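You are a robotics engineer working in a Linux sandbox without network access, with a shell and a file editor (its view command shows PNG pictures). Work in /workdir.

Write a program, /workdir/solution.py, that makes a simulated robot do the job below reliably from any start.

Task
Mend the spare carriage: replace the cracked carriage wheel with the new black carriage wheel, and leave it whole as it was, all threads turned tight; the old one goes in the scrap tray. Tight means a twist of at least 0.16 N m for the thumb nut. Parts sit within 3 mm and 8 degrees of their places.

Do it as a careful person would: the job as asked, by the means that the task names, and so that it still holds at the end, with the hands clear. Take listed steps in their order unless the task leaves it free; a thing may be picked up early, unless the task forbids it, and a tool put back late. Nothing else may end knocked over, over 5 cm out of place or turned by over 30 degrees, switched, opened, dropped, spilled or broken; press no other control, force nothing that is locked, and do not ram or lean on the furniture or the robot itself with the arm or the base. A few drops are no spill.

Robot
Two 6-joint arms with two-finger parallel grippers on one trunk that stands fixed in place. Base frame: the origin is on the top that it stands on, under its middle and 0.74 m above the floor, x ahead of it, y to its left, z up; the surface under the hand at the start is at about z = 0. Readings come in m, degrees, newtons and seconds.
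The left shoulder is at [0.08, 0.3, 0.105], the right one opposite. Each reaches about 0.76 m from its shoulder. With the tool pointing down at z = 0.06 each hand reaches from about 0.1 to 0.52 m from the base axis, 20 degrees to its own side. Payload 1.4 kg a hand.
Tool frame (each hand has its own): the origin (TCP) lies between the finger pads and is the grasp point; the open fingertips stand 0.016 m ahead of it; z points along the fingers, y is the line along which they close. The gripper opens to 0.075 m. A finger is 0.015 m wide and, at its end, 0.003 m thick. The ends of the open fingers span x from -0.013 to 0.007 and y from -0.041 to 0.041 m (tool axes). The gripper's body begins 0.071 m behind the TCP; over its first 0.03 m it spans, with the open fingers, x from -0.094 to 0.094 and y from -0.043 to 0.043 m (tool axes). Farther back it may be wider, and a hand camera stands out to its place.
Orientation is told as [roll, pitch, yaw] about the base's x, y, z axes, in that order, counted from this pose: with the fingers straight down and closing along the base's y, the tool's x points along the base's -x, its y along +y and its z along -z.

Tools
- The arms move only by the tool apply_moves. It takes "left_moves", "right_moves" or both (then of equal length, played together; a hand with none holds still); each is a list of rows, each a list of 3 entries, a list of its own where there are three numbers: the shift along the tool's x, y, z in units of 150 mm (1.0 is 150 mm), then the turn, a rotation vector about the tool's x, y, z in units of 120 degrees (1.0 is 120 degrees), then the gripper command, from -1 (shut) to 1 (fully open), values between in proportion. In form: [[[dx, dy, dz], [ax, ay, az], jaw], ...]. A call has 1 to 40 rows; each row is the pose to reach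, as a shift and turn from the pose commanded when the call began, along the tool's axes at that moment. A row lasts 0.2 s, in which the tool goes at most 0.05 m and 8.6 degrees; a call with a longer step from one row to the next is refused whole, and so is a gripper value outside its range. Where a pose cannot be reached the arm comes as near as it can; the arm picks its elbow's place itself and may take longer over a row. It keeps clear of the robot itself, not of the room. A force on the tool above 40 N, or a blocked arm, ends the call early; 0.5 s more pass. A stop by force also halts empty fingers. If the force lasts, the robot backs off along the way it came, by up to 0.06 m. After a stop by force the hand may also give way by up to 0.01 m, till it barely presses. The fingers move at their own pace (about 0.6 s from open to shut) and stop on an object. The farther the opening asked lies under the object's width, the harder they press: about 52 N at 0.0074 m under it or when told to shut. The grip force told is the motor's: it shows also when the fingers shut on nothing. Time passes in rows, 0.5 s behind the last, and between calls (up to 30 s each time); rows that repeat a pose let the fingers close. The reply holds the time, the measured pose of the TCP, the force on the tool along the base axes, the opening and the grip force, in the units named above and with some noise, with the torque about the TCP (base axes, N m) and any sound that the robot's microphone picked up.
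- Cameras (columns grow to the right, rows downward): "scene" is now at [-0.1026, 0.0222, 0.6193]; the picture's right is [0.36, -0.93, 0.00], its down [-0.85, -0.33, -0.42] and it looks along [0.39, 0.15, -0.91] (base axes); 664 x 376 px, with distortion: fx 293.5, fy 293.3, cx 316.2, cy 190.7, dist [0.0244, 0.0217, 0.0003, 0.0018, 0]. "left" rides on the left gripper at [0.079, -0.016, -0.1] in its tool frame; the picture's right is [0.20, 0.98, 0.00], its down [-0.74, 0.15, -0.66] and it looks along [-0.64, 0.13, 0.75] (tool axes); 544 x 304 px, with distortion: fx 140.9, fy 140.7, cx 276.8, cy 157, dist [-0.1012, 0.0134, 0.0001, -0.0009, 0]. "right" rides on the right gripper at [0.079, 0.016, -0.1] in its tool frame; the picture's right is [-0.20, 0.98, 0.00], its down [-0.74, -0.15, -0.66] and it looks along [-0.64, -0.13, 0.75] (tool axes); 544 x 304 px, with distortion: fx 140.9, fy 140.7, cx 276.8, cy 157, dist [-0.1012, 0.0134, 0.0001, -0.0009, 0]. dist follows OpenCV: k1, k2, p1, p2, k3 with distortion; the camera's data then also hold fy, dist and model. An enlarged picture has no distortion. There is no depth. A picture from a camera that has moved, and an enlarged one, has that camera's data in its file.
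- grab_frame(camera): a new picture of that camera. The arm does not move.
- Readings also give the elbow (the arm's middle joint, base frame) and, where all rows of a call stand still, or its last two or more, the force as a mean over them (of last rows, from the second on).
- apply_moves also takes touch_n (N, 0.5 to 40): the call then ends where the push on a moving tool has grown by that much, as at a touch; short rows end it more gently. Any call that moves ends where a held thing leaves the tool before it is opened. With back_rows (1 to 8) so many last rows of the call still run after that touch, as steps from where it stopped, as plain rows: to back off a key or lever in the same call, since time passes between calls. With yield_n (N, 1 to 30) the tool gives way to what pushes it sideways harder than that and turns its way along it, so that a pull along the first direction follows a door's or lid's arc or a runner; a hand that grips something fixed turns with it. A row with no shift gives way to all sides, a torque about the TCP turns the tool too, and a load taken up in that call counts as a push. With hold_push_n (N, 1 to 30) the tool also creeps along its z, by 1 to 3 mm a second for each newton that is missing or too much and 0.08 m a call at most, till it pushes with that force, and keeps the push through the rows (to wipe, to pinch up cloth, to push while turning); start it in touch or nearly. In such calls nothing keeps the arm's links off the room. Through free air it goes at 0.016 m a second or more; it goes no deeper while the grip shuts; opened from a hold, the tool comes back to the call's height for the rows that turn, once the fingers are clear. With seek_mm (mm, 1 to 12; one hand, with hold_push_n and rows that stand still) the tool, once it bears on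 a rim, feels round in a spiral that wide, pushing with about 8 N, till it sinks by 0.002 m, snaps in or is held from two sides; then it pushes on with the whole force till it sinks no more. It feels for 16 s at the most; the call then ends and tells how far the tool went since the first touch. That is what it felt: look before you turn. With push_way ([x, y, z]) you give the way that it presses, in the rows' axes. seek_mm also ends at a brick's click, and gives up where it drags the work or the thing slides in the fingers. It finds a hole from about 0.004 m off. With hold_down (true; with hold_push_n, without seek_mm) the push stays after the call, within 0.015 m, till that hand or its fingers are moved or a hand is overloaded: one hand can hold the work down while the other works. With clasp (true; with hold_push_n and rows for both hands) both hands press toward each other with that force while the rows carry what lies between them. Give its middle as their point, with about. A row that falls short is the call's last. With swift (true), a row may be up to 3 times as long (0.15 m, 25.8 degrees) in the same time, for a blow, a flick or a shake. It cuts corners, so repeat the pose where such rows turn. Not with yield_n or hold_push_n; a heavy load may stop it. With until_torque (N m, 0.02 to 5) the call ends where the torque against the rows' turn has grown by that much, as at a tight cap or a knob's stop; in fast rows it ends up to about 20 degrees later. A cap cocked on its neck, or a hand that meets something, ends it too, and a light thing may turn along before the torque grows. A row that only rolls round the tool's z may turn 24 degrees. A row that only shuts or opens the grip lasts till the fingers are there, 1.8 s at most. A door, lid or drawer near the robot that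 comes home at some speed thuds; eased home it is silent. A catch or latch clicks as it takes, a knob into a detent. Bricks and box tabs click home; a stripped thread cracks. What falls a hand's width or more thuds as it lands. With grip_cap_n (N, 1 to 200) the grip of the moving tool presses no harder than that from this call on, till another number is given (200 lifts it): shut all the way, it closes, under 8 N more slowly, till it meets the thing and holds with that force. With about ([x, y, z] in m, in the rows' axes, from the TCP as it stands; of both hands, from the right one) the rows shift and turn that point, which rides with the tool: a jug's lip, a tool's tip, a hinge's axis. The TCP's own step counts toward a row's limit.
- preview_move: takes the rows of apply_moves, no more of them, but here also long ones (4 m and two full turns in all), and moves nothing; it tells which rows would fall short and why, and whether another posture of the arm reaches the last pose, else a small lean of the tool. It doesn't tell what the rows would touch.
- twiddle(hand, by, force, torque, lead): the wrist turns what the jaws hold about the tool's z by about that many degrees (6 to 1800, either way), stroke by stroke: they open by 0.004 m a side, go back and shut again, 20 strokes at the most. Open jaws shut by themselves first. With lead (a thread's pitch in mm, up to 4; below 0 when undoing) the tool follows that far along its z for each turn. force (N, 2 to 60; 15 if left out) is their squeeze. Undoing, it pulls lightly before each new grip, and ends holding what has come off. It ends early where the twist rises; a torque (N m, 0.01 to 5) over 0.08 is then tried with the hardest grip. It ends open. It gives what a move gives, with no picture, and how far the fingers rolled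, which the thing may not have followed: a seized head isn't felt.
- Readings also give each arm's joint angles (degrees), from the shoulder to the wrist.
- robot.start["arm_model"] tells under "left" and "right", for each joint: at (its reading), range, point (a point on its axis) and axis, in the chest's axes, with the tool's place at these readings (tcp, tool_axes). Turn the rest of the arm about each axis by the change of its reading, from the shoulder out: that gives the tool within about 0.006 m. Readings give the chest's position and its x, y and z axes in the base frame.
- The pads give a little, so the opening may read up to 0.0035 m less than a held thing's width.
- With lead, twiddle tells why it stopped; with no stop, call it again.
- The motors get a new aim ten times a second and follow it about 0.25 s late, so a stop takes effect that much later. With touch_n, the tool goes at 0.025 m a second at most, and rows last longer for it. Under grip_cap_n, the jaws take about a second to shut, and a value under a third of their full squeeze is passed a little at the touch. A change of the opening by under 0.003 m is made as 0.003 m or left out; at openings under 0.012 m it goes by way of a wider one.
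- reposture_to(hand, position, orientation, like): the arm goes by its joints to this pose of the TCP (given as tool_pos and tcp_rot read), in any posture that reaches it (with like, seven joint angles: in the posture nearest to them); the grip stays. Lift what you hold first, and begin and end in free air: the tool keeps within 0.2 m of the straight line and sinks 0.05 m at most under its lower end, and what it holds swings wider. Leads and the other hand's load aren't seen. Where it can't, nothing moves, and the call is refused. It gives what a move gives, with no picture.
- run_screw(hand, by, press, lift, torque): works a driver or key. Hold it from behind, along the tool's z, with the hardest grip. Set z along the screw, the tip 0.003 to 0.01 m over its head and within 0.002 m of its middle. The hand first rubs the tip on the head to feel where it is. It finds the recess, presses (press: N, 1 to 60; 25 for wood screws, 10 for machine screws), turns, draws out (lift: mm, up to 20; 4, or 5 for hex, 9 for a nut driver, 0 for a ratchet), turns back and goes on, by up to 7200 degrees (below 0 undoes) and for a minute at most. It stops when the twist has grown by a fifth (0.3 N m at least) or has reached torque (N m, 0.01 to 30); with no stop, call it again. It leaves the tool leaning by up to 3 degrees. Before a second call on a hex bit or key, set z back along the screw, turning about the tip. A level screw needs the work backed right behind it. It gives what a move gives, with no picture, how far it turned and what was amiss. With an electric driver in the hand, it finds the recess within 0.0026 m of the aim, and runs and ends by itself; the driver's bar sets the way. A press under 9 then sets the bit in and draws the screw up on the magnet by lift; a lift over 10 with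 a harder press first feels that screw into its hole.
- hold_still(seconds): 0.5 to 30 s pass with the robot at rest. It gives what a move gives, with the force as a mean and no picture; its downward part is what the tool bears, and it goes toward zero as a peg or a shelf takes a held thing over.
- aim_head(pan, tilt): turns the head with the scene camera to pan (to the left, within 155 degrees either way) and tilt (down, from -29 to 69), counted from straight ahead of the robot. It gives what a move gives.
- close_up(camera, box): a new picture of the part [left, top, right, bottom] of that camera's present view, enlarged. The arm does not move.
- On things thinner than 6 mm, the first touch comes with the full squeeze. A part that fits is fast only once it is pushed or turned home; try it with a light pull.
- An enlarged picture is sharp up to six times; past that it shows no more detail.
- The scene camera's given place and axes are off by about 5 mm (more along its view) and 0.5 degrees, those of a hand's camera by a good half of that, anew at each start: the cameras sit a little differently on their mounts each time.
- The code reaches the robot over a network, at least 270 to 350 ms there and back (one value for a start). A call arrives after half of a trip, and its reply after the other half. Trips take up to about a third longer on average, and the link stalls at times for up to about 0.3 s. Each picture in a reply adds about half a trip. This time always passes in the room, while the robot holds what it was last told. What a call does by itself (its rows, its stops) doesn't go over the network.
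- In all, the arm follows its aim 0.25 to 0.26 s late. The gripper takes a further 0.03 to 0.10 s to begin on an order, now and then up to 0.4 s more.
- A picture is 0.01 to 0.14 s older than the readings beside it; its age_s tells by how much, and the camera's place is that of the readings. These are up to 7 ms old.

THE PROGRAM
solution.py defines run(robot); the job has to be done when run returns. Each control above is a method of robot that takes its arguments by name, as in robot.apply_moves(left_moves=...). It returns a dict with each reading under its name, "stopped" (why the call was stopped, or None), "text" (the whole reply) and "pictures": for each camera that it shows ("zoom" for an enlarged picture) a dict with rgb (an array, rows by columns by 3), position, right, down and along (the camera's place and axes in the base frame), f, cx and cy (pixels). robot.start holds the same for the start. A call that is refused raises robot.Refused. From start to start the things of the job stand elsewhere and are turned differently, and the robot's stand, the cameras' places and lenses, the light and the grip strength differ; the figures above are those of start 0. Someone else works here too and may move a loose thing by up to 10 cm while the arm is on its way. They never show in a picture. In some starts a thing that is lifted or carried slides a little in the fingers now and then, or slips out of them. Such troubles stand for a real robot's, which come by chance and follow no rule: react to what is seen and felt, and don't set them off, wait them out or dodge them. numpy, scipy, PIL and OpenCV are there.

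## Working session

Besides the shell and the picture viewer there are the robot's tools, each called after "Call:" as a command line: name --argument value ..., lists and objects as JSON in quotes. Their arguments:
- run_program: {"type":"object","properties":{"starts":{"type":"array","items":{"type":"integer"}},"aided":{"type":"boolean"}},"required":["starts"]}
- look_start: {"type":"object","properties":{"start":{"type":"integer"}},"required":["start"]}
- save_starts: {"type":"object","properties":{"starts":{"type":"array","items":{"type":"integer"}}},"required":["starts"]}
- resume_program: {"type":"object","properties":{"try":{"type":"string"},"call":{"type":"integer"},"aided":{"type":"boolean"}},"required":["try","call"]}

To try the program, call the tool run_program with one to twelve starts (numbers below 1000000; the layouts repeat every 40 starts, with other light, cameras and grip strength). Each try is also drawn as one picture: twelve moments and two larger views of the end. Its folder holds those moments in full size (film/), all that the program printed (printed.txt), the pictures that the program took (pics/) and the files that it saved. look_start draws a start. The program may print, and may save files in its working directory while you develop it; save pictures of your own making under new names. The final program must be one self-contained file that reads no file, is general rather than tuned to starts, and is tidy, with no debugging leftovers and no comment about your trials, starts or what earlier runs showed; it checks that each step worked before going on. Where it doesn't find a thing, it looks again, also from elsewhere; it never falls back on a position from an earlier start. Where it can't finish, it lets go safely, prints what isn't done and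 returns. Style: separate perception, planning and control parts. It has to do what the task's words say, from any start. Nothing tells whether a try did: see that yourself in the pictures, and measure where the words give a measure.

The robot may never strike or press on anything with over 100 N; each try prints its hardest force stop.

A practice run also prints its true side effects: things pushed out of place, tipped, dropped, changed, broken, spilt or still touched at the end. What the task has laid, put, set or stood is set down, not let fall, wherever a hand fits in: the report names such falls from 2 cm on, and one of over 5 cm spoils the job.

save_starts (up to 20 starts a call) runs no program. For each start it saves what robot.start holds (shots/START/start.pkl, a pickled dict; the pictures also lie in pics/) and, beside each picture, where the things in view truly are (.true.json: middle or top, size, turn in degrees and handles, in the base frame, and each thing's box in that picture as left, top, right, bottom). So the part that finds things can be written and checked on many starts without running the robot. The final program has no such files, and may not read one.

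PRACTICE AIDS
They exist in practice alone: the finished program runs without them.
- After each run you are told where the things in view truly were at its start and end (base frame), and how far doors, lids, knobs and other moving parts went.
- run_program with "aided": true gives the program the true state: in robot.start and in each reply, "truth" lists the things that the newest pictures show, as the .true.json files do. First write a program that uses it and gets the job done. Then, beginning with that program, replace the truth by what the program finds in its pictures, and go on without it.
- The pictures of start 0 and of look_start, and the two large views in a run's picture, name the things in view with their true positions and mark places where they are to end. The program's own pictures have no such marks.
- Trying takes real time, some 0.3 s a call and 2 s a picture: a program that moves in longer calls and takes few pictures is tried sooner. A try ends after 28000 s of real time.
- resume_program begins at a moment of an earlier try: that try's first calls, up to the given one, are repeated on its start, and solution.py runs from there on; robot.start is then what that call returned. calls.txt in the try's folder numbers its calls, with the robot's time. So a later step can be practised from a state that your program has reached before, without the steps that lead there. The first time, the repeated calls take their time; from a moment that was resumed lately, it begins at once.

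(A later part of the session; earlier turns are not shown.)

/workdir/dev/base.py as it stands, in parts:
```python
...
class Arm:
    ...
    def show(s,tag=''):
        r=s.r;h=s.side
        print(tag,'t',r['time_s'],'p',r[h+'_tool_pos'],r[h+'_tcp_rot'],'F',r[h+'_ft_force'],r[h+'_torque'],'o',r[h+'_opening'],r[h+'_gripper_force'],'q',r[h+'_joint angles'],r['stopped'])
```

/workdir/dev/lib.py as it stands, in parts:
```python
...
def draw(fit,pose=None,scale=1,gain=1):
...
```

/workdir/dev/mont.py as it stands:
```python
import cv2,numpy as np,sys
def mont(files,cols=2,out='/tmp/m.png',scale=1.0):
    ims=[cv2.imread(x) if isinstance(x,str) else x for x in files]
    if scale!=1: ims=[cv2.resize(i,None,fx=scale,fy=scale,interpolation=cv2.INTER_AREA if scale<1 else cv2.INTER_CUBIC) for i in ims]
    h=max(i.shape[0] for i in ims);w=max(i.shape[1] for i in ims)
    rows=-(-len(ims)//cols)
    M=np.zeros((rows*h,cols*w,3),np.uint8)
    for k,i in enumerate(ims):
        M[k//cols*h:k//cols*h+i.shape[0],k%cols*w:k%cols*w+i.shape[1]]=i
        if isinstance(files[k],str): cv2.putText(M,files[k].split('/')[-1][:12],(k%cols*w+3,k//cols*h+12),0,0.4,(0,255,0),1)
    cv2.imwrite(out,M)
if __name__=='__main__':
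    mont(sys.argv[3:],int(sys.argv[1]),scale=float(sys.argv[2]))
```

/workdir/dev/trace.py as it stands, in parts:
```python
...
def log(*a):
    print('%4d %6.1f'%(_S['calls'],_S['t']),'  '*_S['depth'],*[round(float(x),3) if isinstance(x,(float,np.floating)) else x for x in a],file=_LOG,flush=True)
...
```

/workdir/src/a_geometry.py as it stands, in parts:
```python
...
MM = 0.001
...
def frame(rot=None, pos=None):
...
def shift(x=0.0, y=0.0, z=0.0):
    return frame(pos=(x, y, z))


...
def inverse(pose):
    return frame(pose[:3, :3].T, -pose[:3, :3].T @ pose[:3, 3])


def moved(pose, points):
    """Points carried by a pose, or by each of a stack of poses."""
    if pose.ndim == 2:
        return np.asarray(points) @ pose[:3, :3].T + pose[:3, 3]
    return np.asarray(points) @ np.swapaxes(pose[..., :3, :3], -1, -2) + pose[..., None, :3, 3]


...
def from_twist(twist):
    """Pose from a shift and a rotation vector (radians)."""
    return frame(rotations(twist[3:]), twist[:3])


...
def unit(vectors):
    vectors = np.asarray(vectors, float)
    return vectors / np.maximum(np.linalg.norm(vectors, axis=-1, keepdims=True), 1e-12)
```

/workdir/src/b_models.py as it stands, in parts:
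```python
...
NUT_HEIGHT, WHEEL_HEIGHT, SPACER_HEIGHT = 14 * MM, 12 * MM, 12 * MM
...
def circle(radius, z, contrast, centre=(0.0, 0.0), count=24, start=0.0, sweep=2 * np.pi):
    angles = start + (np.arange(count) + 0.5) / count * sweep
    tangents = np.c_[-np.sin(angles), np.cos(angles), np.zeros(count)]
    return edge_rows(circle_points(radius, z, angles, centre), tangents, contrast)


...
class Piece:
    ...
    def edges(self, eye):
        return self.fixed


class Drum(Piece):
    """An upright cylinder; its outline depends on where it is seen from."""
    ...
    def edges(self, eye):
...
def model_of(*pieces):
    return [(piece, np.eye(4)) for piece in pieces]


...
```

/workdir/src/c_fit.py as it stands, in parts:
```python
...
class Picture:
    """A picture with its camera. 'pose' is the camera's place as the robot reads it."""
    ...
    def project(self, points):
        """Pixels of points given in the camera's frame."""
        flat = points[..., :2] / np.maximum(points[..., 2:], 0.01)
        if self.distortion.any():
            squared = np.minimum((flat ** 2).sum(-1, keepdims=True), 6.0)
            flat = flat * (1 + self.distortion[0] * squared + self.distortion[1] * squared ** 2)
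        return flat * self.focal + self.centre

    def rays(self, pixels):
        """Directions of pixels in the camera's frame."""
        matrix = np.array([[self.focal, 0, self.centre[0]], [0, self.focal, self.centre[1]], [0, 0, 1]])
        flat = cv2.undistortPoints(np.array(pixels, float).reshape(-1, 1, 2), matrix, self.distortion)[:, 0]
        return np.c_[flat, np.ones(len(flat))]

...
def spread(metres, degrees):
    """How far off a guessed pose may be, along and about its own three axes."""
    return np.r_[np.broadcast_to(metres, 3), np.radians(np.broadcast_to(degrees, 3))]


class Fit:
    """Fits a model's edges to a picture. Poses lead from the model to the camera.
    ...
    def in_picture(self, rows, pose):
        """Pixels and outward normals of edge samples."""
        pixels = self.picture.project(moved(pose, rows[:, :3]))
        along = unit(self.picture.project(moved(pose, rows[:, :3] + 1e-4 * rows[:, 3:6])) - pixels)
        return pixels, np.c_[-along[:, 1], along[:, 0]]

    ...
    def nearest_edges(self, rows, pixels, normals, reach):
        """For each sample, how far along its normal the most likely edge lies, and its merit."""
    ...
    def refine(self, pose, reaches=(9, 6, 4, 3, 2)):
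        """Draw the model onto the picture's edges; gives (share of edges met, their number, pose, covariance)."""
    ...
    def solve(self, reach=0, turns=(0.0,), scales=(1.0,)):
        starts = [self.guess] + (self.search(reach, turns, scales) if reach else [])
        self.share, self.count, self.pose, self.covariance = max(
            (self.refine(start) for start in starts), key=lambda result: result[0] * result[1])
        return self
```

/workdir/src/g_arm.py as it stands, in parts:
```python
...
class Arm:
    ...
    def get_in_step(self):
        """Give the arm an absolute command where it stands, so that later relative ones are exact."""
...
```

```bash
cd /workdir && cat > dev/show.sh <<'E'
#!/bin/bash
# usage: show.sh rundir [from_call [to_call]] : condensed log
awk -v a=${2:-0} -v b=${3:-99999} '$1>=a && $1<=b' $1/log.txt | grep -v "fit carriage 0.[89]\|settled\|> rest\|> travel\|> rise\|> close_in\|fit [a-z]* 0.[789]\|fit [a-z]* 1.00" | awk '!(/turned True/ && / T -?0\.[01]/)' | sed 's/  */ /g' | cut -c1-150
E
chmod +x dev/show.sh; dev/show.sh runs/013_start3 | grep -v " lift "
```

```text
 0 0.0 > survey 
 5 2.4 examine carriage [360. -72. 0.] 0.98 405 [361.8 -68.6 0.0 h-0 t0.0]
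 6 2.4 examine scrap tray [390. 189. 0.] 0.97 97 [395.9 187.8 0.0 h65 t0.0]
 7 2.4 examine new wheel [ 411. -315. 0.] 0.94 83 [412.4 -320.1 0.0 h0 t0.0]
 21 25.2 carriage [361.8 -68.6 0.0 h-0 t0.0] cracked [-40. 0.] tray [395.9 187.8 0.0 h65 t0.0] wheel [412.4 -320.1 0.0 h0 t0.0]
 21 25.2 > remove thumb nut(carriage 0.0)
 21 25.2 > unscrew right thumb nut(carriage 0.0) S0/-19..101
 85 288.5 !! STOP apply_moves stopped in row 19 (right hand): the torque grew by the amount asked; the commanded pose is now the measured one
 85 288.5 turned False tool [320.3 -69.3 78.0 h-83 t0.1] F [-0.3, -0.2, -0.1] T -0.07 o 28.7
 91 300.4 > take right thumb nut(carriage 7.5) T(cost 0.5 lean 0 end [370.0 -230.0 0.0 h13 t0.0])
 108 331.6 hold [3.1 0.2 19.8 h180 t0.4] part [-41.2 -1.7 84.8 h42 t0.2] o 26.8 F [-1.5, -0.8, -3.1]
 108 331.6 > set_down right [370.0 -230.0 0.0 h13 t0.0] table
 110 335.9 hold [3.4 0.1 19.6 h180 t0.4] part [9.7 -163.2 43.5 h12 t0.7] o 26.8 F [0.9, -0.1, 1.1]
 115 346.3 released [370.8 -229.5 -0.2 h12 t0.5] tool [374.4 -228.1 17.5 h-168 t0.3] F [1.4, 0.2, 1.7] T 0.06 o 46.8
 118 350.7 > remove thumb nut(carriage 0.0)
 118 350.7 > unscrew right thumb nut(carriage 0.0) S15/-20..100
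 184 618.1 > take right thumb nut(carriage 7.5) T(cost 1.1 lean 5 end [290.0 -250.0 0.0 h12 t0.0])
 197 642.0 hold [-2.0 0.3 20.0 h180 t4.5] part [35.2 52.7 81.8 h100 t0.1] o 28.6 F [-4.7, -5.0, -3.0]
 197 642.0 > set_down right [290.0 -250.0 0.0 h12 t0.0] table
 199 647.0 hold [-2.2 0.3 20.3 h180 t3.7] part [-69.9 -182.5 45.2 h12 t0.9] o 28.6 F [0.2, 1.6, 2.3]
 204 657.6 released [290.9 -249.4 -1.7 h12 t0.6] tool [288.8 -249.5 18.4 h-168 t4.3] F [0.4, -0.1, 1.9] T -0.03 o 46.5
 207 662.0 > remove thumb nut(carriage 0.0)
 207 662.0 > unscrew right thumb nut(carriage 0.0) S10/-32..88
 271 925.2 > take right thumb nut(carriage 7.5) T(cost 1.1 lean 0 end [210.0 10.0 0.0 h64 t0.0])
 288 960.3 hold [-1.2 0.3 18.2 h180 t0.5] part [36.2 -51.2 85.1 h88 t0.2] o 28.7 F [-1.3, -2.5, -3.3]
 288 960.3 > set_down right [210.0 10.0 0.0 h64 t0.0] table
 290 965.1 hold [-1.6 0.2 18.9 h180 t1.0] part [-152.1 80.4 43.1 h65 t0.7] o 28.7 F [0.5, 0.2, 2.0]
 295 975.3 released [210.2 10.4 1.2 h64 t0.2] tool [208.8 8.1 18.5 h-116 t1.0] F [-1.3, 0.5, 3.6] T -0.05 o 46.7
 298 979.7 > remove top plate(carriage 0.0)
 298 979.7 > take right top plate(carriage 0.0) T(cost 1.6 lean 15 end [150.0 -90.0 0.0 h67 t0.0])
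 311 1003.8 fit carriage 0.68 187 d [ 0. -0.1 0.5] [0.4 1.1 0. ] sd [0.1 0.1 0.2] [0.2 0.2 0.1]
 312 1003.8 fit carriage 0.69 189 d [ 0. -0.1 0.4] [ 0.4 1.1 -0. ] sd [0.1 0.1 0.2] [0.2 0.2 0.1]
 314 1007.9 hold [28.6 0.2 28.4 h180 t15.1] part [-1.8 -1.2 76.1 h-0 t0.7] o 19.5 F [-1.2, -1.1, -4.4]
 314 1007.9 > set_down right [150.0 -90.0 0.0 h67 t0.0] table
 316 1012.0 hold [27.6 0.2 32.0 h180 t12.6] part [-212.3 -22.2 36.6 h67 t1.8] o 19.4 F [2.6, 3.2, 0.3]
 321 1021.9 released [149.1 -92.5 0.9 h67 t0.6] tool [160.8 -66.9 31.9 h-113 t12.2] F [-0.2, 0.9, 2.2] T -0.05 o 37.4
 324 1026.0 > remove spacer(carriage 0.0)
 324 1026.0 > take right spacer(carriage 0.0) T(cost 0.8 lean 0 end [310.0 -330.0 0.0 h-7 t0.0])
 337 1048.9 hold [-1.8 0.1 18.7 h-180 t0.3] part [-40.5 -0.9 76.3 h42 t1.0] o 14.6 F [0.3, -0.8, -2.1]
 337 1048.9 > set_down right [310.0 -330.0 0.0 h-7 t0.0] table
 339 1054.0 hold [-2.0 0.1 18.7 h-180 t0.8] part [-52.1 -263.9 44.1 h-8 t0.8] o 14.6 F [1.0, 0.7, 2.2]
 344 1064.6 released [309.7 -330.3 -0.8 h-7 t0.4] tool [308.2 -329.2 17.3 h173 t1.2] F [-0.3, -1.1, 2.2] T 0.07 o 32.6
 347 1068.8 > scrap cracked wheel(carriage 0.0)
 348 1072.3 > take left cracked wheel(carriage 0.0) T(cost 0.6 lean 10 end [383.2 193.6 4.0 h-18 t0.0])
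 365 1106.4 hold [-2.4 0.1 15.7 h180 t9.6] part [-37.6 -0.7 81.5 h-55 t0.6] o 35.6 F [-5.3, 7.3, -3.0]
 365 1106.4 > set_down left [383.2 193.6 4.0 h-18 t0.0] tray
 367 1111.9 hold [-2.4 0.2 15.6 h180 t9.4] part [23.1 264.4 46.7 h-19 t0.5] o 35.6 F [-4.6, 1.6, -2.1]
 373 1124.1 released [381.8 202.8 7.0 h-18 t0.1] tool [379.0 201.7 23.6 h162 t9.4] F [-0.8, 0.1, 0.7] T 0.0 o 53.6
 376 1128.5 > install new wheel(table 0.0)
 377 1132.1 > take right new wheel(table 0.0) T(cost 0.0 lean 0 end [321.8 -68.5 20.0 h41 t0.0])
 392 1162.5 fit newwheel 0.69 53 d [0. 0.2 0.1] [0.1 1.5 0. ] sd [0.3 0.1 0.4] [0.7 0.6 0. ]
 394 1165.4 hold [0.1 -0.1 17.4 h-180 t1.3] part [48.6 -252.1 37.0 h12 t0.4] o 35.4 F [-1.1, 0.9, -2.5]
 394 1165.4 > fit_on right [321.8 -68.5 20.0 h41 t0.0]
 397 1171.3 hold [0.2 -0.0 17.2 h-180 t1.0] part [-41.0 -0.1 78.4 h42 t0.4] o 35.4 F [-4.0, -4.9, -1.9]
 400 1176.7 hold [0.2 -0.0 17.3 h-180 t1.0] part [-39.9 1.0 72.6 h42 t0.1] o 35.4 F [-0.2, 0.2, -0.5]
 401 1182.8 pressed None tool [322.1 -68.6 76.5 h-139 t1.1] F [1.9, 0.7, 1.4] T -0.04 o 35.4
 403 1182.8 hold [0.2 -0.1 17.2 h-180 t1.1] part [-40.5 0.5 59.3 h41 t0.1] o 35.4 F [1.9, 0.7, 1.4]
 404 1188.8 pressed None tool [321.3 -68.8 67.2 h-139 t0.9] F [0.2, -0.9, 0.5] T -0.02 o 35.4
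 406 1188.8 hold [0.2 -0.0 17.3 h-180 t1.3] part [-41.0 -0.4 49.9 h41 t0.4] o 35.4 F [0.2, -0.9, 0.5]
 408 1196.2 pressed None tool [321.6 -68.9 38.9 h-139 t1.4] F [-2.2, -2.5, 1.4] T -0.03 o 35.4
 410 1196.2 hold [0.1 -0.1 17.3 h-180 t1.4] part [-40.8 -0.5 21.8 h41 t0.2] o 35.4 F [-2.2, -2.5, 1.4]
 411 1202.3 pressed None tool [321.7 -68.8 38.8 h-138 t1.1] F [0.2, 1.0, 5.4] T -0.02 o 35.4
 413 1202.3 hold [0.2 -0.1 17.2 h-180 t1.3] part [-40.5 -0.2 21.8 h42 t0.4] o 35.4 F [0.2, 1.0, 5.4]
 415 1205.6 released [321.3 -68.8 22.0 h41 t0.5] tool [321.5 -68.8 39.3 h-138 t1.1] F [-0.4, 0.0, 0.6] T -0.02 o 54.3
 418 1208.9 > install spacer(table 0.0)
 418 1208.9 > take right spacer(table 0.0) T(cost 0.0 lean 0 end [321.8 -68.5 32.0 h41 t0.0])
 429 1231.4 hold [-0.9 0.1 18.0 h180 t0.8] part [-51.6 -264.1 39.3 h-7 t0.5] o 14.6 F [1.6, 0.4, -2.8]
 429 1231.4 > fit_on right [321.8 -68.5 32.0 h41 t0.0]
 432 1236.5 hold [-0.8 0.0 17.8 h180 t0.5] part [-42.3 1.2 78.1 h43 t0.5] o 14.6 F [1.0, 1.1, 2.1]
 435 1241.8 hold [-0.8 0.1 17.9 h180 t0.4] part [-40.8 1.5 71.3 h42 t0.3] o 14.6 F [0.0, 0.5, 0.4]
 436 1247.9 pressed None tool [321.1 -68.5 76.4 h-139 t0.6] F [-2.8, -2.6, -1.0] T 0.0 o 14.6
 438 1247.9 hold [-0.8 0.1 17.8 h180 t0.6] part [-40.0 0.8 58.6 h42 t0.1] o 14.6 F [-2.8, -2.6, -1.0]
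 439 1254.0 pressed None tool [321.7 -69.2 69.1 h-139 t0.9] F [-0.6, 0.0, -0.1] T -0.02 o 14.6
 441 1254.0 hold [-0.9 0.0 17.9 h180 t0.8] part [-39.9 -0.1 51.0 h41 t0.2] o 14.6 F [-0.6, 0.0, -0.1]
 443 1260.3 pressed None tool [321.3 -68.6 50.0 h-139 t1.0] F [-0.5, -0.2, 3.4] T 0.01 o 14.6
 445 1260.3 hold [-0.8 -0.0 17.5 h180 t1.1] part [-40.1 0.1 32.7 h42 t0.2] o 14.6 F [-0.5, -0.2, 3.4]
 447 1263.6 released [321.8 -68.5 32.8 h41 t0.2] tool [321.2 -69.1 50.3 h-139 t1.0] F [-1.0, -1.7, -0.4] T -0.03 o 32.5
 450 1266.5 > install top plate(table 0.0)
 450 1266.5 > take right top plate(table 0.0) T(cost 0.8 lean 15 end [361.8 -68.6 44.0 h-0 t0.0])
 461 1287.7 hold [28.5 0.2 28.0 h-180 t15.1] part [-213.9 -24.0 38.0 h67 t1.0] o 19.5 F [0.7, -0.4, -4.0]
 461 1287.7 > fit_on right [361.8 -68.6 44.0 h-0 t0.0]
 464 1291.9 hold [27.2 0.2 28.7 h-180 t15.4] part [-0.2 -3.2 76.6 h-0 t1.1] o 19.5 F [-6.0, -4.9, -4.0]
 467 1297.3 hold [27.2 0.1 28.8 h-180 t15.5] part [-0.5 -1.6 65.1 h0 t1.0] o 19.5 F [-0.3, 1.0, -1.1]
 468 1303.4 pressed None tool [388.9 -68.8 83.3 h-180 t15.1] F [3.9, 3.7, 0.4] T 0.0 o 19.5
 470 1303.4 hold [27.2 0.2 28.8 h-180 t15.4] part [-0.1 -0.8 54.5 h-0 t0.4] o 19.5 F [3.9, 3.7, 0.4]
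 472 1309.2 pressed None tool [388.9 -68.5 78.9 h180 t15.8] F [0.5, -0.7, 3.4] T -0.03 o 19.5
 474 1309.2 hold [27.2 0.2 28.9 h-180 t15.4] part [0.1 -0.4 50.2 h-0 t0.5] o 19.5 F [0.5, -0.7, 3.4]
 475 1315.3 pressed None tool [389.3 -68.2 72.4 h180 t15.5] F [-0.7, -0.7, -1.0] T 0.02 o 19.5
 477 1315.3 hold [27.2 0.3 28.9 h-180 t15.5] part [0.3 0.3 43.5 h-0 t0.1] o 19.5 F [-0.7, -0.7, -1.0]
 479 1318.7 released [362.3 -68.6 43.6 h-0 t0.1] tool [389.7 -68.6 72.4 h180 t15.5] F [-0.9, 0.6, -0.1] T -0.01 o 36.5
 482 1321.2 > install thumb nut(table 7.5)
 482 1321.2 > take right thumb nut(table 7.5) T(cost 0.0 lean 0 end [321.8 -68.5 53.0 h41 t0.0])
 493 1343.0 hold [0.6 0.1 19.6 h180 t0.9] part [9.3 -161.4 37.1 h13 t0.2] o 26.9 F [0.4, -0.8, -2.9]
 493 1343.0 > fit_on right [321.8 -68.5 53.0 h41 t0.0]
 496 1348.3 hold [1.2 -0.0 22.2 h180 t2.9] part [-39.5 2.1 77.5 h42 t2.1] o 26.8 F [-4.2, -4.1, -2.9]
 499 1353.6 hold [1.4 0.1 22.2 h180 t3.7] part [-38.9 0.6 70.8 h42 t1.1] o 26.8 F [-1.9, -1.3, -1.2]
 500 1359.7 pressed None tool [324.8 -65.5 87.7 h-139 t2.6] F [-0.8, -1.3, 1.6] T -0.01 o 26.8
 502 1359.7 hold [1.3 0.1 22.4 h180 t4.0] part [-37.8 2.1 65.4 h41 t1.4] o 26.8 F [-0.8, -1.3, 1.6]
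 503 1365.8 pressed None tool [321.7 -67.8 87.9 h-139 t3.3] F [2.8, 4.3, 5.3] T -0.04 o 26.8
 505 1365.8 hold [1.2 0.2 22.6 h180 t4.0] part [-41.3 0.1 65.1 h41 t0.7] o 26.8 F [2.8, 4.3, 5.3]
 506 1372.0 pressed None tool [324.9 -67.6 87.8 h-139 t2.9] F [-1.1, 0.3, 2.6] T -0.02 o 26.8
 508 1372.0 hold [1.4 0.1 22.3 h180 t3.9] part [-37.6 0.7 65.5 h41 t1.1] o 26.8 F [-1.1, 0.3, 2.6]
 509 1378.0 pressed None tool [320.9 -67.9 87.7 h-139 t3.1] F [3.2, 2.8, 7.0] T -0.01 o 26.8
 511 1378.0 hold [1.3 0.1 22.4 h180 t3.7] part [-41.2 -1.1 65.4 h42 t0.7] o 26.8 F [3.2, 2.8, 7.0]
 512 1384.2 pressed None tool [322.3 -67.7 83.6 h-139 t3.6] F [-0.4, -0.4, 1.8] T 0.0 o 26.8
 514 1384.2 hold [1.6 0.1 22.2 h180 t4.6] part [-40.2 0.0 61.3 h41 t1.1] o 26.8 F [-0.4, -0.4, 1.8]
 516 1387.7 released [321.5 -69.0 61.6 h41 t1.0] tool [321.9 -67.8 83.8 h-139 t3.7] F [-3.1, -1.7, -0.5] T 0.0 o 46.8
 519 1389.6 > screw_down right thumb nut(carriage 7.5) S0/-19..101
 571 1640.7 !! STOP apply_moves stopped in row 19 (right hand): the torque grew by the amount asked; the commanded pose is now the measured one
 571 1640.7 turned False tool [321.3 -67.0 72.8 h164 t0.3] F [-0.4, 0.8, 0.4] T 0.0 o 28.7
 576 1649.7 > tighten right thumb nut(carriage 1.2) S0/-19..101 0.09
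 585 1664.1 tightened True tool [322.9 -66.8 72.7 h-98 t0.1] F [-4.3, -3.3, -1.7] T 0.44 o 26.7
 586 1665.7 !! TEXT right hand out of reach, approached as far as the arm can: row 1 (row 1: the arm can't take that pose from this posture; short by 
 587 1667.6 > install thumb nut(table 7.5)
 587 1667.6 > take right thumb nut(table 7.5) T(cost 0.5 lean 5 end [397.9 -16.6 53.0 h100 t0.0])
 600 1699.4 !! TROUBLE the fingers do not get round the thumb nut
 600 1699.4 > recover right
 601 1702.7 > recover left
 601 1702.7 > install thumb nut(table 7.5)
 601 1702.7 > take right thumb nut(table 7.5) T(cost 0.5 lean 5 end [397.9 -16.6 53.0 h100 t0.0])
 614 1731.4 !! TROUBLE the fingers do not get round the thumb nut
 614 1731.4 > recover right
 615 1734.9 > recover left
 615 1734.9 > install thumb nut(table 7.5)
 615 1734.9 > take right thumb nut(table 7.5) T(cost 0.5 lean 5 end [397.9 -16.6 53.0 h100 t0.0])
 628 1762.9 !! TROUBLE the fingers do not get round the thumb nut
 628 1762.9 > recover right
 629 1766.3 > recover left
 629 1766.3 > install thumb nut(table 7.5)
 629 1766.3 > take right thumb nut(table 7.5) T(cost 0.5 lean 5 end [397.9 -16.6 53.0 h100 t0.0])
 642 1794.5 !! TROUBLE the fingers do not get round the thumb nut
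 642 1794.5 > recover right
 643 1797.8 > recover left
 643 1797.8 > install thumb nut(table 7.5)
 643 1797.8 > take right thumb nut(table 7.5) T(cost 0.5 lean 5 end [397.9 -16.6 53.0 h100 t0.0])
 656 1825.9 !! TROUBLE the fingers do not get round the thumb nut
 656 1825.9 > recover right
 657 1829.2 > recover left
 657 1829.2 > install thumb nut(table 7.5)
 657 1829.2 > take right thumb nut(table 7.5) T(cost 0.5 lean 5 end [397.9 -16.6 53.0 h100 t0.0])
 670 1857.3 !! TROUBLE the fingers do not get round the thumb nut
 670 1857.3 > recover right
 671 1860.8 > recover left
 671 1860.8 END cpu 23.155
```

```bash
cd /workdir && ls -la --time-style=full-iso runs/013_start3 | head -12; ls -la --time-style=full-iso runs/013_start3/pics | sed -n '4,6p;$p'; ls runs/013_start3/pics | wc -l; ls -d --time-style=full-iso -l runs/*; head -30 runs/013_start3/calls.txt; awk '$1>=576 && $1<=600' runs/013_start3/log.txt | cut -c1-250
```

```text
total 5648
drwxr-xr-x  4 agent agent    4096 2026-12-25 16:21:11.934122172 +0000 .
drwxr-xr-x 26 agent agent    4096 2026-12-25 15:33:09.386000591 +0000 ..
-rw-r--r--  1 agent agent   15538 1970-01-01 00:00:00.000000000 +0000 calls.txt
-rw-r--r--  1 agent agent   68233 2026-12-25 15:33:15.223117797 +0000 f0005_scene.jpg
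-rw-r--r--  1 agent agent   62792 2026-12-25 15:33:17.017865181 +0000 f0006_scene.jpg
-rw-r--r--  1 agent agent   61119 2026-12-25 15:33:18.015743065 +0000 f0007_scene.jpg
-rw-r--r--  1 agent agent   41086 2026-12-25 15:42:51.975771053 +0000 f0108_thumbnut.jpg
-rw-r--r--  1 agent agent   45665 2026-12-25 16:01:40.972304263 +0000 f0309_topplate.jpg
-rw-r--r--  1 agent agent   48878 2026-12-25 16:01:46.377870520 +0000 f0311_carriage.jpg
-rw-r--r--  1 agent agent   47734 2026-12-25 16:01:47.919699292 +0000 f0312_carriage.jpg
-rw-r--r--  1 agent agent   47027 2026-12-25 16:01:53.592283490 +0000 f0314_topplate.jpg
-rw-r--r-- 1 agent agent    274 1970-01-01 00:00:00.000000000 +0000 000_left.json
-rw-r--r-- 1 agent agent 244129 1970-01-01 00:00:00.000000000 +0000 000_left.png
-rw-r--r-- 1 agent agent    275 1970-01-01 00:00:00.000000000 +0000 000_right.json
-rw-r--r-- 1 agent agent 164640 1970-01-01 00:00:00.000000000 +0000 728_zoom.png
518
drwxr-xr-x 4 agent agent 4096 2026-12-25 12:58:52.113610135 +0000 runs/003_start1
drwxr-xr-x 4 agent agent 4096 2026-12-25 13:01:50.593617663 +0000 runs/004_start1
drwxr-xr-x 4 agent agent 4096 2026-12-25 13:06:00.397628199 +0000 runs/005_start0
drwxr-xr-x 4 agent agent 4096 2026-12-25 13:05:59.765628172 +0000 runs/005_start18
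drwxr-xr-x 4 agent agent 4096 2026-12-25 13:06:05.373628409 +0000 runs/005_start27
drwxr-xr-x 4 agent agent 4096 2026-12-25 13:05:59.113628145 +0000 runs/005_start9
drwxr-xr-x 4 agent agent 4096 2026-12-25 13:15:28.193652148 +0000 runs/006_start0
drwxr-xr-x 4 agent agent 4096 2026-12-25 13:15:28.265652151 +0000 runs/006_start1
drwxr-xr-x 4 agent agent 4096 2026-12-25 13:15:29.653652209 +0000 runs/006_start3
drwxr-xr-x 4 agent agent 4096 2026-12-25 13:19:20.217661934 +0000 runs/007_start1
drwxr-xr-x 4 agent agent 4096 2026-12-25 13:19:20.609661951 +0000 runs/007_start3
drwxr-xr-x 4 agent agent 4096 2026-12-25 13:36:58.341706564 +0000 runs/008_start0
drwxr-xr-x 4 agent agent 4096 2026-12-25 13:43:37.289723391 +0000 runs/009_start0
drwxr-xr-x 4 agent agent 4096 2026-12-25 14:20:17.765816203 +0000 runs/010_start0
drwxr-xr-x 4 agent agent 4096 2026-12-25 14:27:52.289835374 +0000 runs/011_start10
drwxr-xr-x 4 agent agent 4096 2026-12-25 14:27:51.201835329 +0000 runs/011_start14
drwxr-xr-x 4 agent agent 4096 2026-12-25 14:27:23.825834174 +0000 runs/011_start2
drwxr-xr-x 4 agent agent 4096 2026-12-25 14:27:50.405835295 +0000 runs/011_start21
drwxr-xr-x 4 agent agent 4096 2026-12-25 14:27:28.893834388 +0000 runs/011_start4
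drwxr-xr-x 4 agent agent 4096 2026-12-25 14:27:53.533835427 +0000 runs/011_start6
drwxr-xr-x 4 agent agent 4096 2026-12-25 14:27:27.873834345 +0000 runs/011_start7
drwxr-xr-x 4 agent agent 4096 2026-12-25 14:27:23.949834179 +0000 runs/011_start8
drwxr-xr-x 4 agent agent 4096 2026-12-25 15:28:42.769989346 +0000 runs/012_start3
drwxr-xr-x 4 agent agent 4096 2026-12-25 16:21:11.934122172 +0000 runs/013_start3
1 0.2 s close_up
2 0.7 s close_up
3 2.4 s aim_head
4 2.7 s grab_frame
5 3.3 s close_up
6 4.7 s close_up
7 5.6 s close_up
8 7.5 s aim_head
9 7.8 s grab_frame
10 10.1 s aim_head
11 10.4 s grab_frame
12 12.1 s reposture_to
13 15.0 s apply_moves
14 16.0 s reposture_to
15 18.7 s apply_moves
16 20.4 s aim_head
17 20.8 s grab_frame
18 22.7 s aim_head
19 23.0 s grab_frame
20 25.2 s aim_head
21 25.6 s grab_frame
22 30.9 s apply_moves
23 31.2 s close_up
24 33.4 s apply_moves
25 33.8 s close_up
26 35.2 s apply_moves
27 35.5 s close_up
28 40.0 s apply_moves
29 40.3 s close_up
30 44.5 s apply_moves
 576 1649.7      fit thumbnut 0.84 52 d [ 0.2  0.1 -0.4] [-1.3  0.2 -0. ] sd [0.2 0.3 0.3] [0.7 0.8 0. ]
 576 1649.7      lift 1.207 believed 1.584
 576 1649.7      > tighten right thumb nut(carriage 1.2) S0/-19..101 0.09
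 585 1664.1      tightened True tool [322.9 -66.8 72.7 h-98 t0.1] F [-4.3, -3.3, -1.7] T 0.44 o 26.7
 586 1665.7      !! TEXT right hand out of reach, approached as far as the arm can: row 1 (row 1: the arm can't take that pose from this posture; short by 0.0 m and 4.0 degrees)
 586 1665.7      > rise right 0.02479
 587 1667.6  > install  thumb nut(table 7.5)
 587 1667.6    > rest left
 587 1667.6    > take right thumb nut(table 7.5) T(cost 0.5 lean 5 end [397.9 -16.6 53.0 h100 t0.0])
 587 1667.6      > close_in right thumb nut(table 7.5) [-0.9 0.0 19.5 h180 t5.0] 12.16
 587 1667.6        > travel right [290.7 -250.2 59.5 h-168 t5.0] 0.047
 589 1672.1        fit thumbnut 0.97 60 d [-1.  -0.4  0.1] [-0.1 -0.2  0. ] sd [0.4 0.2 0.7] [1.1 1.  0. ]
 591 1674.3        fit thumbnut 0.87 54 d [-0.7  2.4  0. ] [ 0.2 -0.2  0. ] sd [0.3 0.2 0.4] [0.9 0.8 0. ]
 592 1679.7        settled [14.  -2.2  6.1] [-0.4  0.   3.5] sag [ 0.2 -0.5 -0.2 -0.2  0.1  0. ]
 593 1679.7        fit thumbnut 0.84 52 d [ 1.8 -1.5 -0.2] [ 0.1 -0.4  0. ] sd [0.3 0.2 0.4] [0.8 0.8 0. ]
 594 1684.6        settled [11.5 -2.1  4.8] [-0.4  0.   3.4] sag [ 0.3 -0.8  0.  -0.4  0.1  0.2]
 595 1684.6        fit thumbnut 0.84 52 d [ 0.1  0.  -0.5] [ 0.  -0.3 -0. ] sd [0.3 0.1 0.4] [0.8 0.7 0. ]
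 596 1689.6        settled [10.6 -0.3  5.3] [-0.4 -0.   3.4] sag [ 0.3 -1.   0.2 -0.6  0.   0.4]
 597 1689.6        fit thumbnut 0.84 52 d [ 0.4  0.8 -0.1] [ 0.3 -0.2  0. ] sd [0.3 0.2 0.4] [0.8 0.8 0. ]
 598 1694.4        settled [11.3 -0.7  5.1] [-0.2 -0.2  3. ] sag [ 0.3 -1.2  0.4 -0.9  0.   0.7]
 599 1694.4        fit thumbnut 0.85 53 d [-0.  -1.1  0. ] [ 0.1 -0.4  0. ] sd [0.3 0.1 0.4] [0.8 0.8 0. ]
 600 1699.4        settled [ 9.2 -0.3  3. ] [-0.2 -0.2  3.1] sag [ 0.3 -1.4  0.6 -1.1  0.   0.9]
 600 1699.4  !! TROUBLE the fingers do not get round the thumb nut
 600 1699.4  > recover right
 600 1699.4    > rise right 0.03419 0.003
```

```bash
cd /workdir/runs/013_start3
ls f*wheel* f*spacer* f*tray*; python3 ../../dev/mont.py 3 1 $(ls f*wheel* | sed -n '1p;2p;4p;6p;8p;9p;12p;15p' ) $(ls f*tray* | head -1) $(ls f*spacer* | sed -n '2p;4p;10p')
```

```text
f0333_spacer.jpg
f0337_spacer.jpg
f0339_spacer.jpg
f0346_spacer.jpg
f0361_crackedwheel.jpg
f0365_crackedwheel.jpg
f0367_crackedwheel.jpg
f0368_scraptray.jpg
f0375_crackedwheel.jpg
f0379_newwheel.jpg
f0381_newwheel.jpg
f0383_newwheel.jpg
f0385_newwheel.jpg
f0387_newwheel.jpg
f0389_newwheel.jpg
f0392_newwheel.jpg
f0394_newwheel.jpg
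f0397_newwheel.jpg
f0400_newwheel.jpg
f0403_newwheel.jpg
f0406_newwheel.jpg
f0410_newwheel.jpg
f0413_newwheel.jpg
f0418_newwheel.jpg
f0420_spacer.jpg
f0422_spacer.jpg
f0424_spacer.jpg
f0427_spacer.jpg
f0429_spacer.jpg
f0432_spacer.jpg
f0435_spacer.jpg
f0438_spacer.jpg
f0441_spacer.jpg
f0445_spacer.jpg
f0450_spacer.jpg
```

View /tmp/m.png

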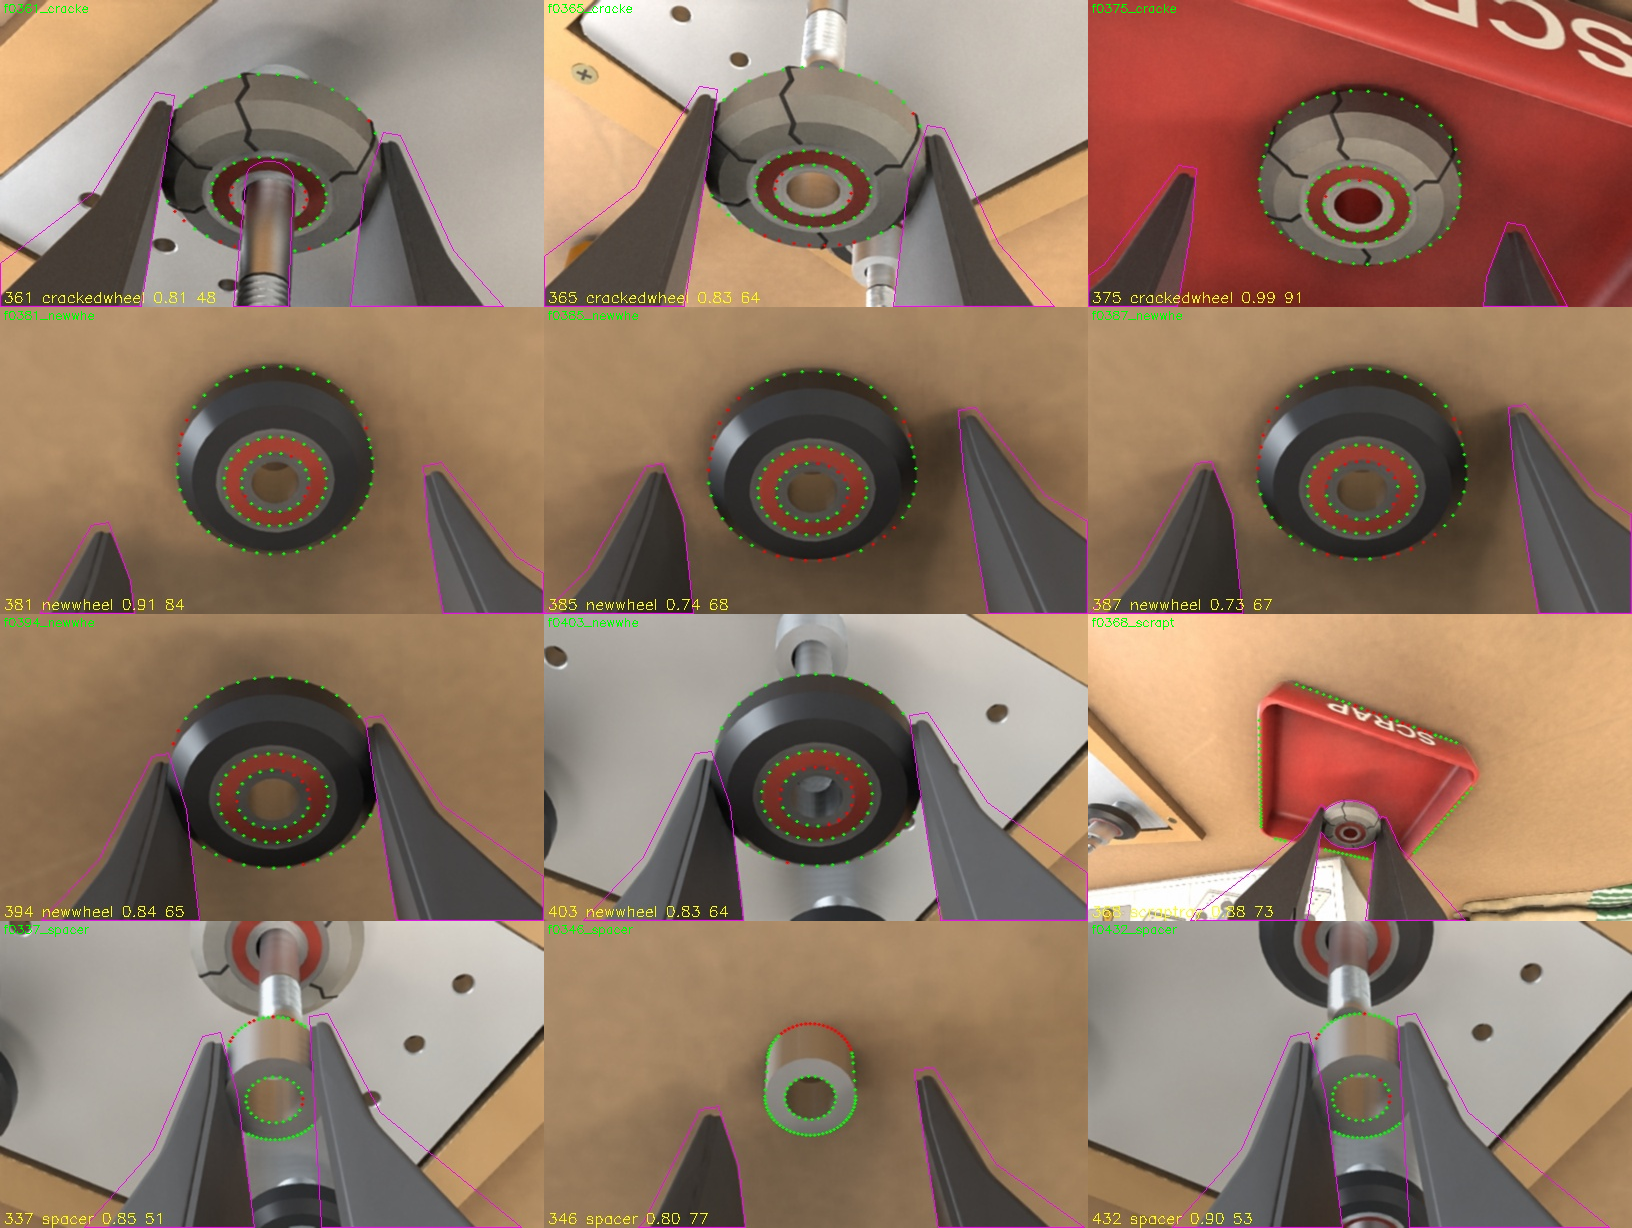

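```bash
cd /workdir/dev && cat > calib2.py <<'E'
from lib import *
from scipy.optimize import least_squares
run='../runs/013_start3'
calls=[l.split() for l in open(run+'/calls.txt')]; zc=[int(c[0]) for c in calls if c[-1]=='close_up']
zf=sorted(glob.glob(run+'/pics/*_zoom.png')); print(len(zc),len(zf)); Z=dict(zip(zc,zf))
def load(c):
    j=json.load(open(Z[c][:-4]+'.json')); j['rgb']=cv2.imread(Z[c])[:,:,::-1]; return Picture(j)
def wheel(p,tyre):
    R,z0,z1,r1,r2,h,r3=p*MM
    rings=[circle(r1,h,"red",count=40),circle(r2,h,"not red",count=28)]
    return model_of(Drum(R,z0,z1,tyre,count=60),Drum(r3,11*MM,WHEEL_HEIGHT,edges=rings))
p=np.array([18.5,2.9,9.1,9.4,6.2,12,13.])
fits=[]
for c,tyre in [(375,'any'),(379,'dark'),(381,'dark'),(383,'dark'),(385,'dark'),(387,'dark'),(389,'dark'),(394,'dark'),(397,'dark'),(365,'any'),(367,'any')]:
    pic=load(c); ray=unit(pic.rays([[pic.width/2,pic.height/2]]))[0]
    g=frame(pic.pose[:3,:3].T,ray*0.145)@shift(z=-.006)
    f=Fit(pic,wheel(p,tyre),g,spread(.02,(4,4,.01))).solve(40,scales=(.85,.9,.95,1,1.06,1.12,1.2)); fits.append((f,tyre)); print(c,f.share,f.count,f.pose[:3,3]*1e3)
for it in range(5):
    data=[]
    for f,tyre in fits:
        f.model=wheel(p,tyre); f.guess=f.pose; f.share,f.count,f.pose,_=f.refine(f.pose,(4,3))
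        eye=inverse(f.pose)[:3,3]; rows=np.vstack([pc.edges(eye) for pc,_ in f.model]); px,n=f.in_picture(rows,f.pose); off,m=f.nearest_edges(rows,px,n,4)
        data.append((px+off[:,None]*n,n,m>.4,eye))
    free=[1,2,3,4,5]
    def res(x):
        q=p.copy(); q[free]=x[:len(free)]; out=[]
        for k,((f,tyre),(t,n,ok,eye)) in enumerate(zip(fits,data)):
            pose=f.pose@from_twist(np.r_[x[len(free)+5*k:][:5]*[1e-3,1e-3,1e-3,.01,.01],0])
            rows=np.vstack([pc.edges(eye) for pc,_ in wheel(q,tyre)])
            if len(rows)!=len(t): rows=np.vstack([pc.edges(eye) for pc,_ in wheel(p,tyre)])
            out.append((((t-f.picture.project(moved(pose,rows[:,:3])))*n).sum(1))[ok])
        return np.concatenate(out+[[(q[1]+q[2]-12)*30]])
    r=least_squares(res,np.r_[p[free],np.zeros(5*len(fits))],loss='cauchy',f_scale=.6,diff_step=None); p[free]=r.x[:len(free)]
    print(p,np.median(np.abs(r.fun)),[round(f.share,2) for f,_ in fits])
mont([draw(f) for f,_ in fits[:9]],3)
E
python3 calib2.py
```

```text
250 250
375 0.8863636363636364 117 [ -0.54 -26.37 158.18]
379 0.946969696969697 125 [  1.07 -48.84 167.89]
381 0.7727272727272727 102 [  2.47 -36.72 158.51]
383 0.7045454545454546 93 [  2.5  -20.05 143.64]
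385 0.6666666666666666 88 [  1.08 -21.64 141.13]
387 0.6666666666666666 88 [  1.05 -21.4  140.6 ]
389 0.6515151515151515 86 [  0.92 -17.2  141.21]
394 0.6439393939393939 85 [  1.29 -20.18 140.67]
397 0.6893939393939394 91 [  1.28 -20.22 140.67]
365 0.8409090909090909 111 [ -2.82 -12.99 145.45]
367 0.803030303030303 106 [ -2.77 -13.   145.38]
[18.5   2.98  9.02  9.45  6.51 12.12 13.  ] 0.16756492163325046 [0.89, 0.95, 0.74, 0.67, 0.66, 0.64, 0.62, 0.62, 0.68, 0.8, 0.83]
[18.5   3.    9.    9.44  6.5  12.13 13.  ] 0.18944344229801313 [0.99, 0.95, 0.95, 0.85, 0.82, 0.83, 0.81, 0.83, 0.86, 0.83, 0.87]
[18.5   3.01  8.99  9.44  6.51 12.14 13.  ] 0.18112821299694282 [0.98, 0.95, 0.95, 0.86, 0.84, 0.85, 0.83, 0.82, 0.86, 0.83, 0.88]
[18.5   3.01  8.99  9.44  6.51 12.13 13.  ] 0.18742361796093837 [1.0, 0.95, 0.95, 0.86, 0.84, 0.84, 0.82, 0.83, 0.86, 0.82, 0.87]
[18.5   3.01  8.99  9.44  6.5  12.13 13.  ] 0.18605519980542726 [0.99, 0.95, 0.95, 0.85, 0.85, 0.84, 0.82, 0.83, 0.85, 0.83, 0.87]
```

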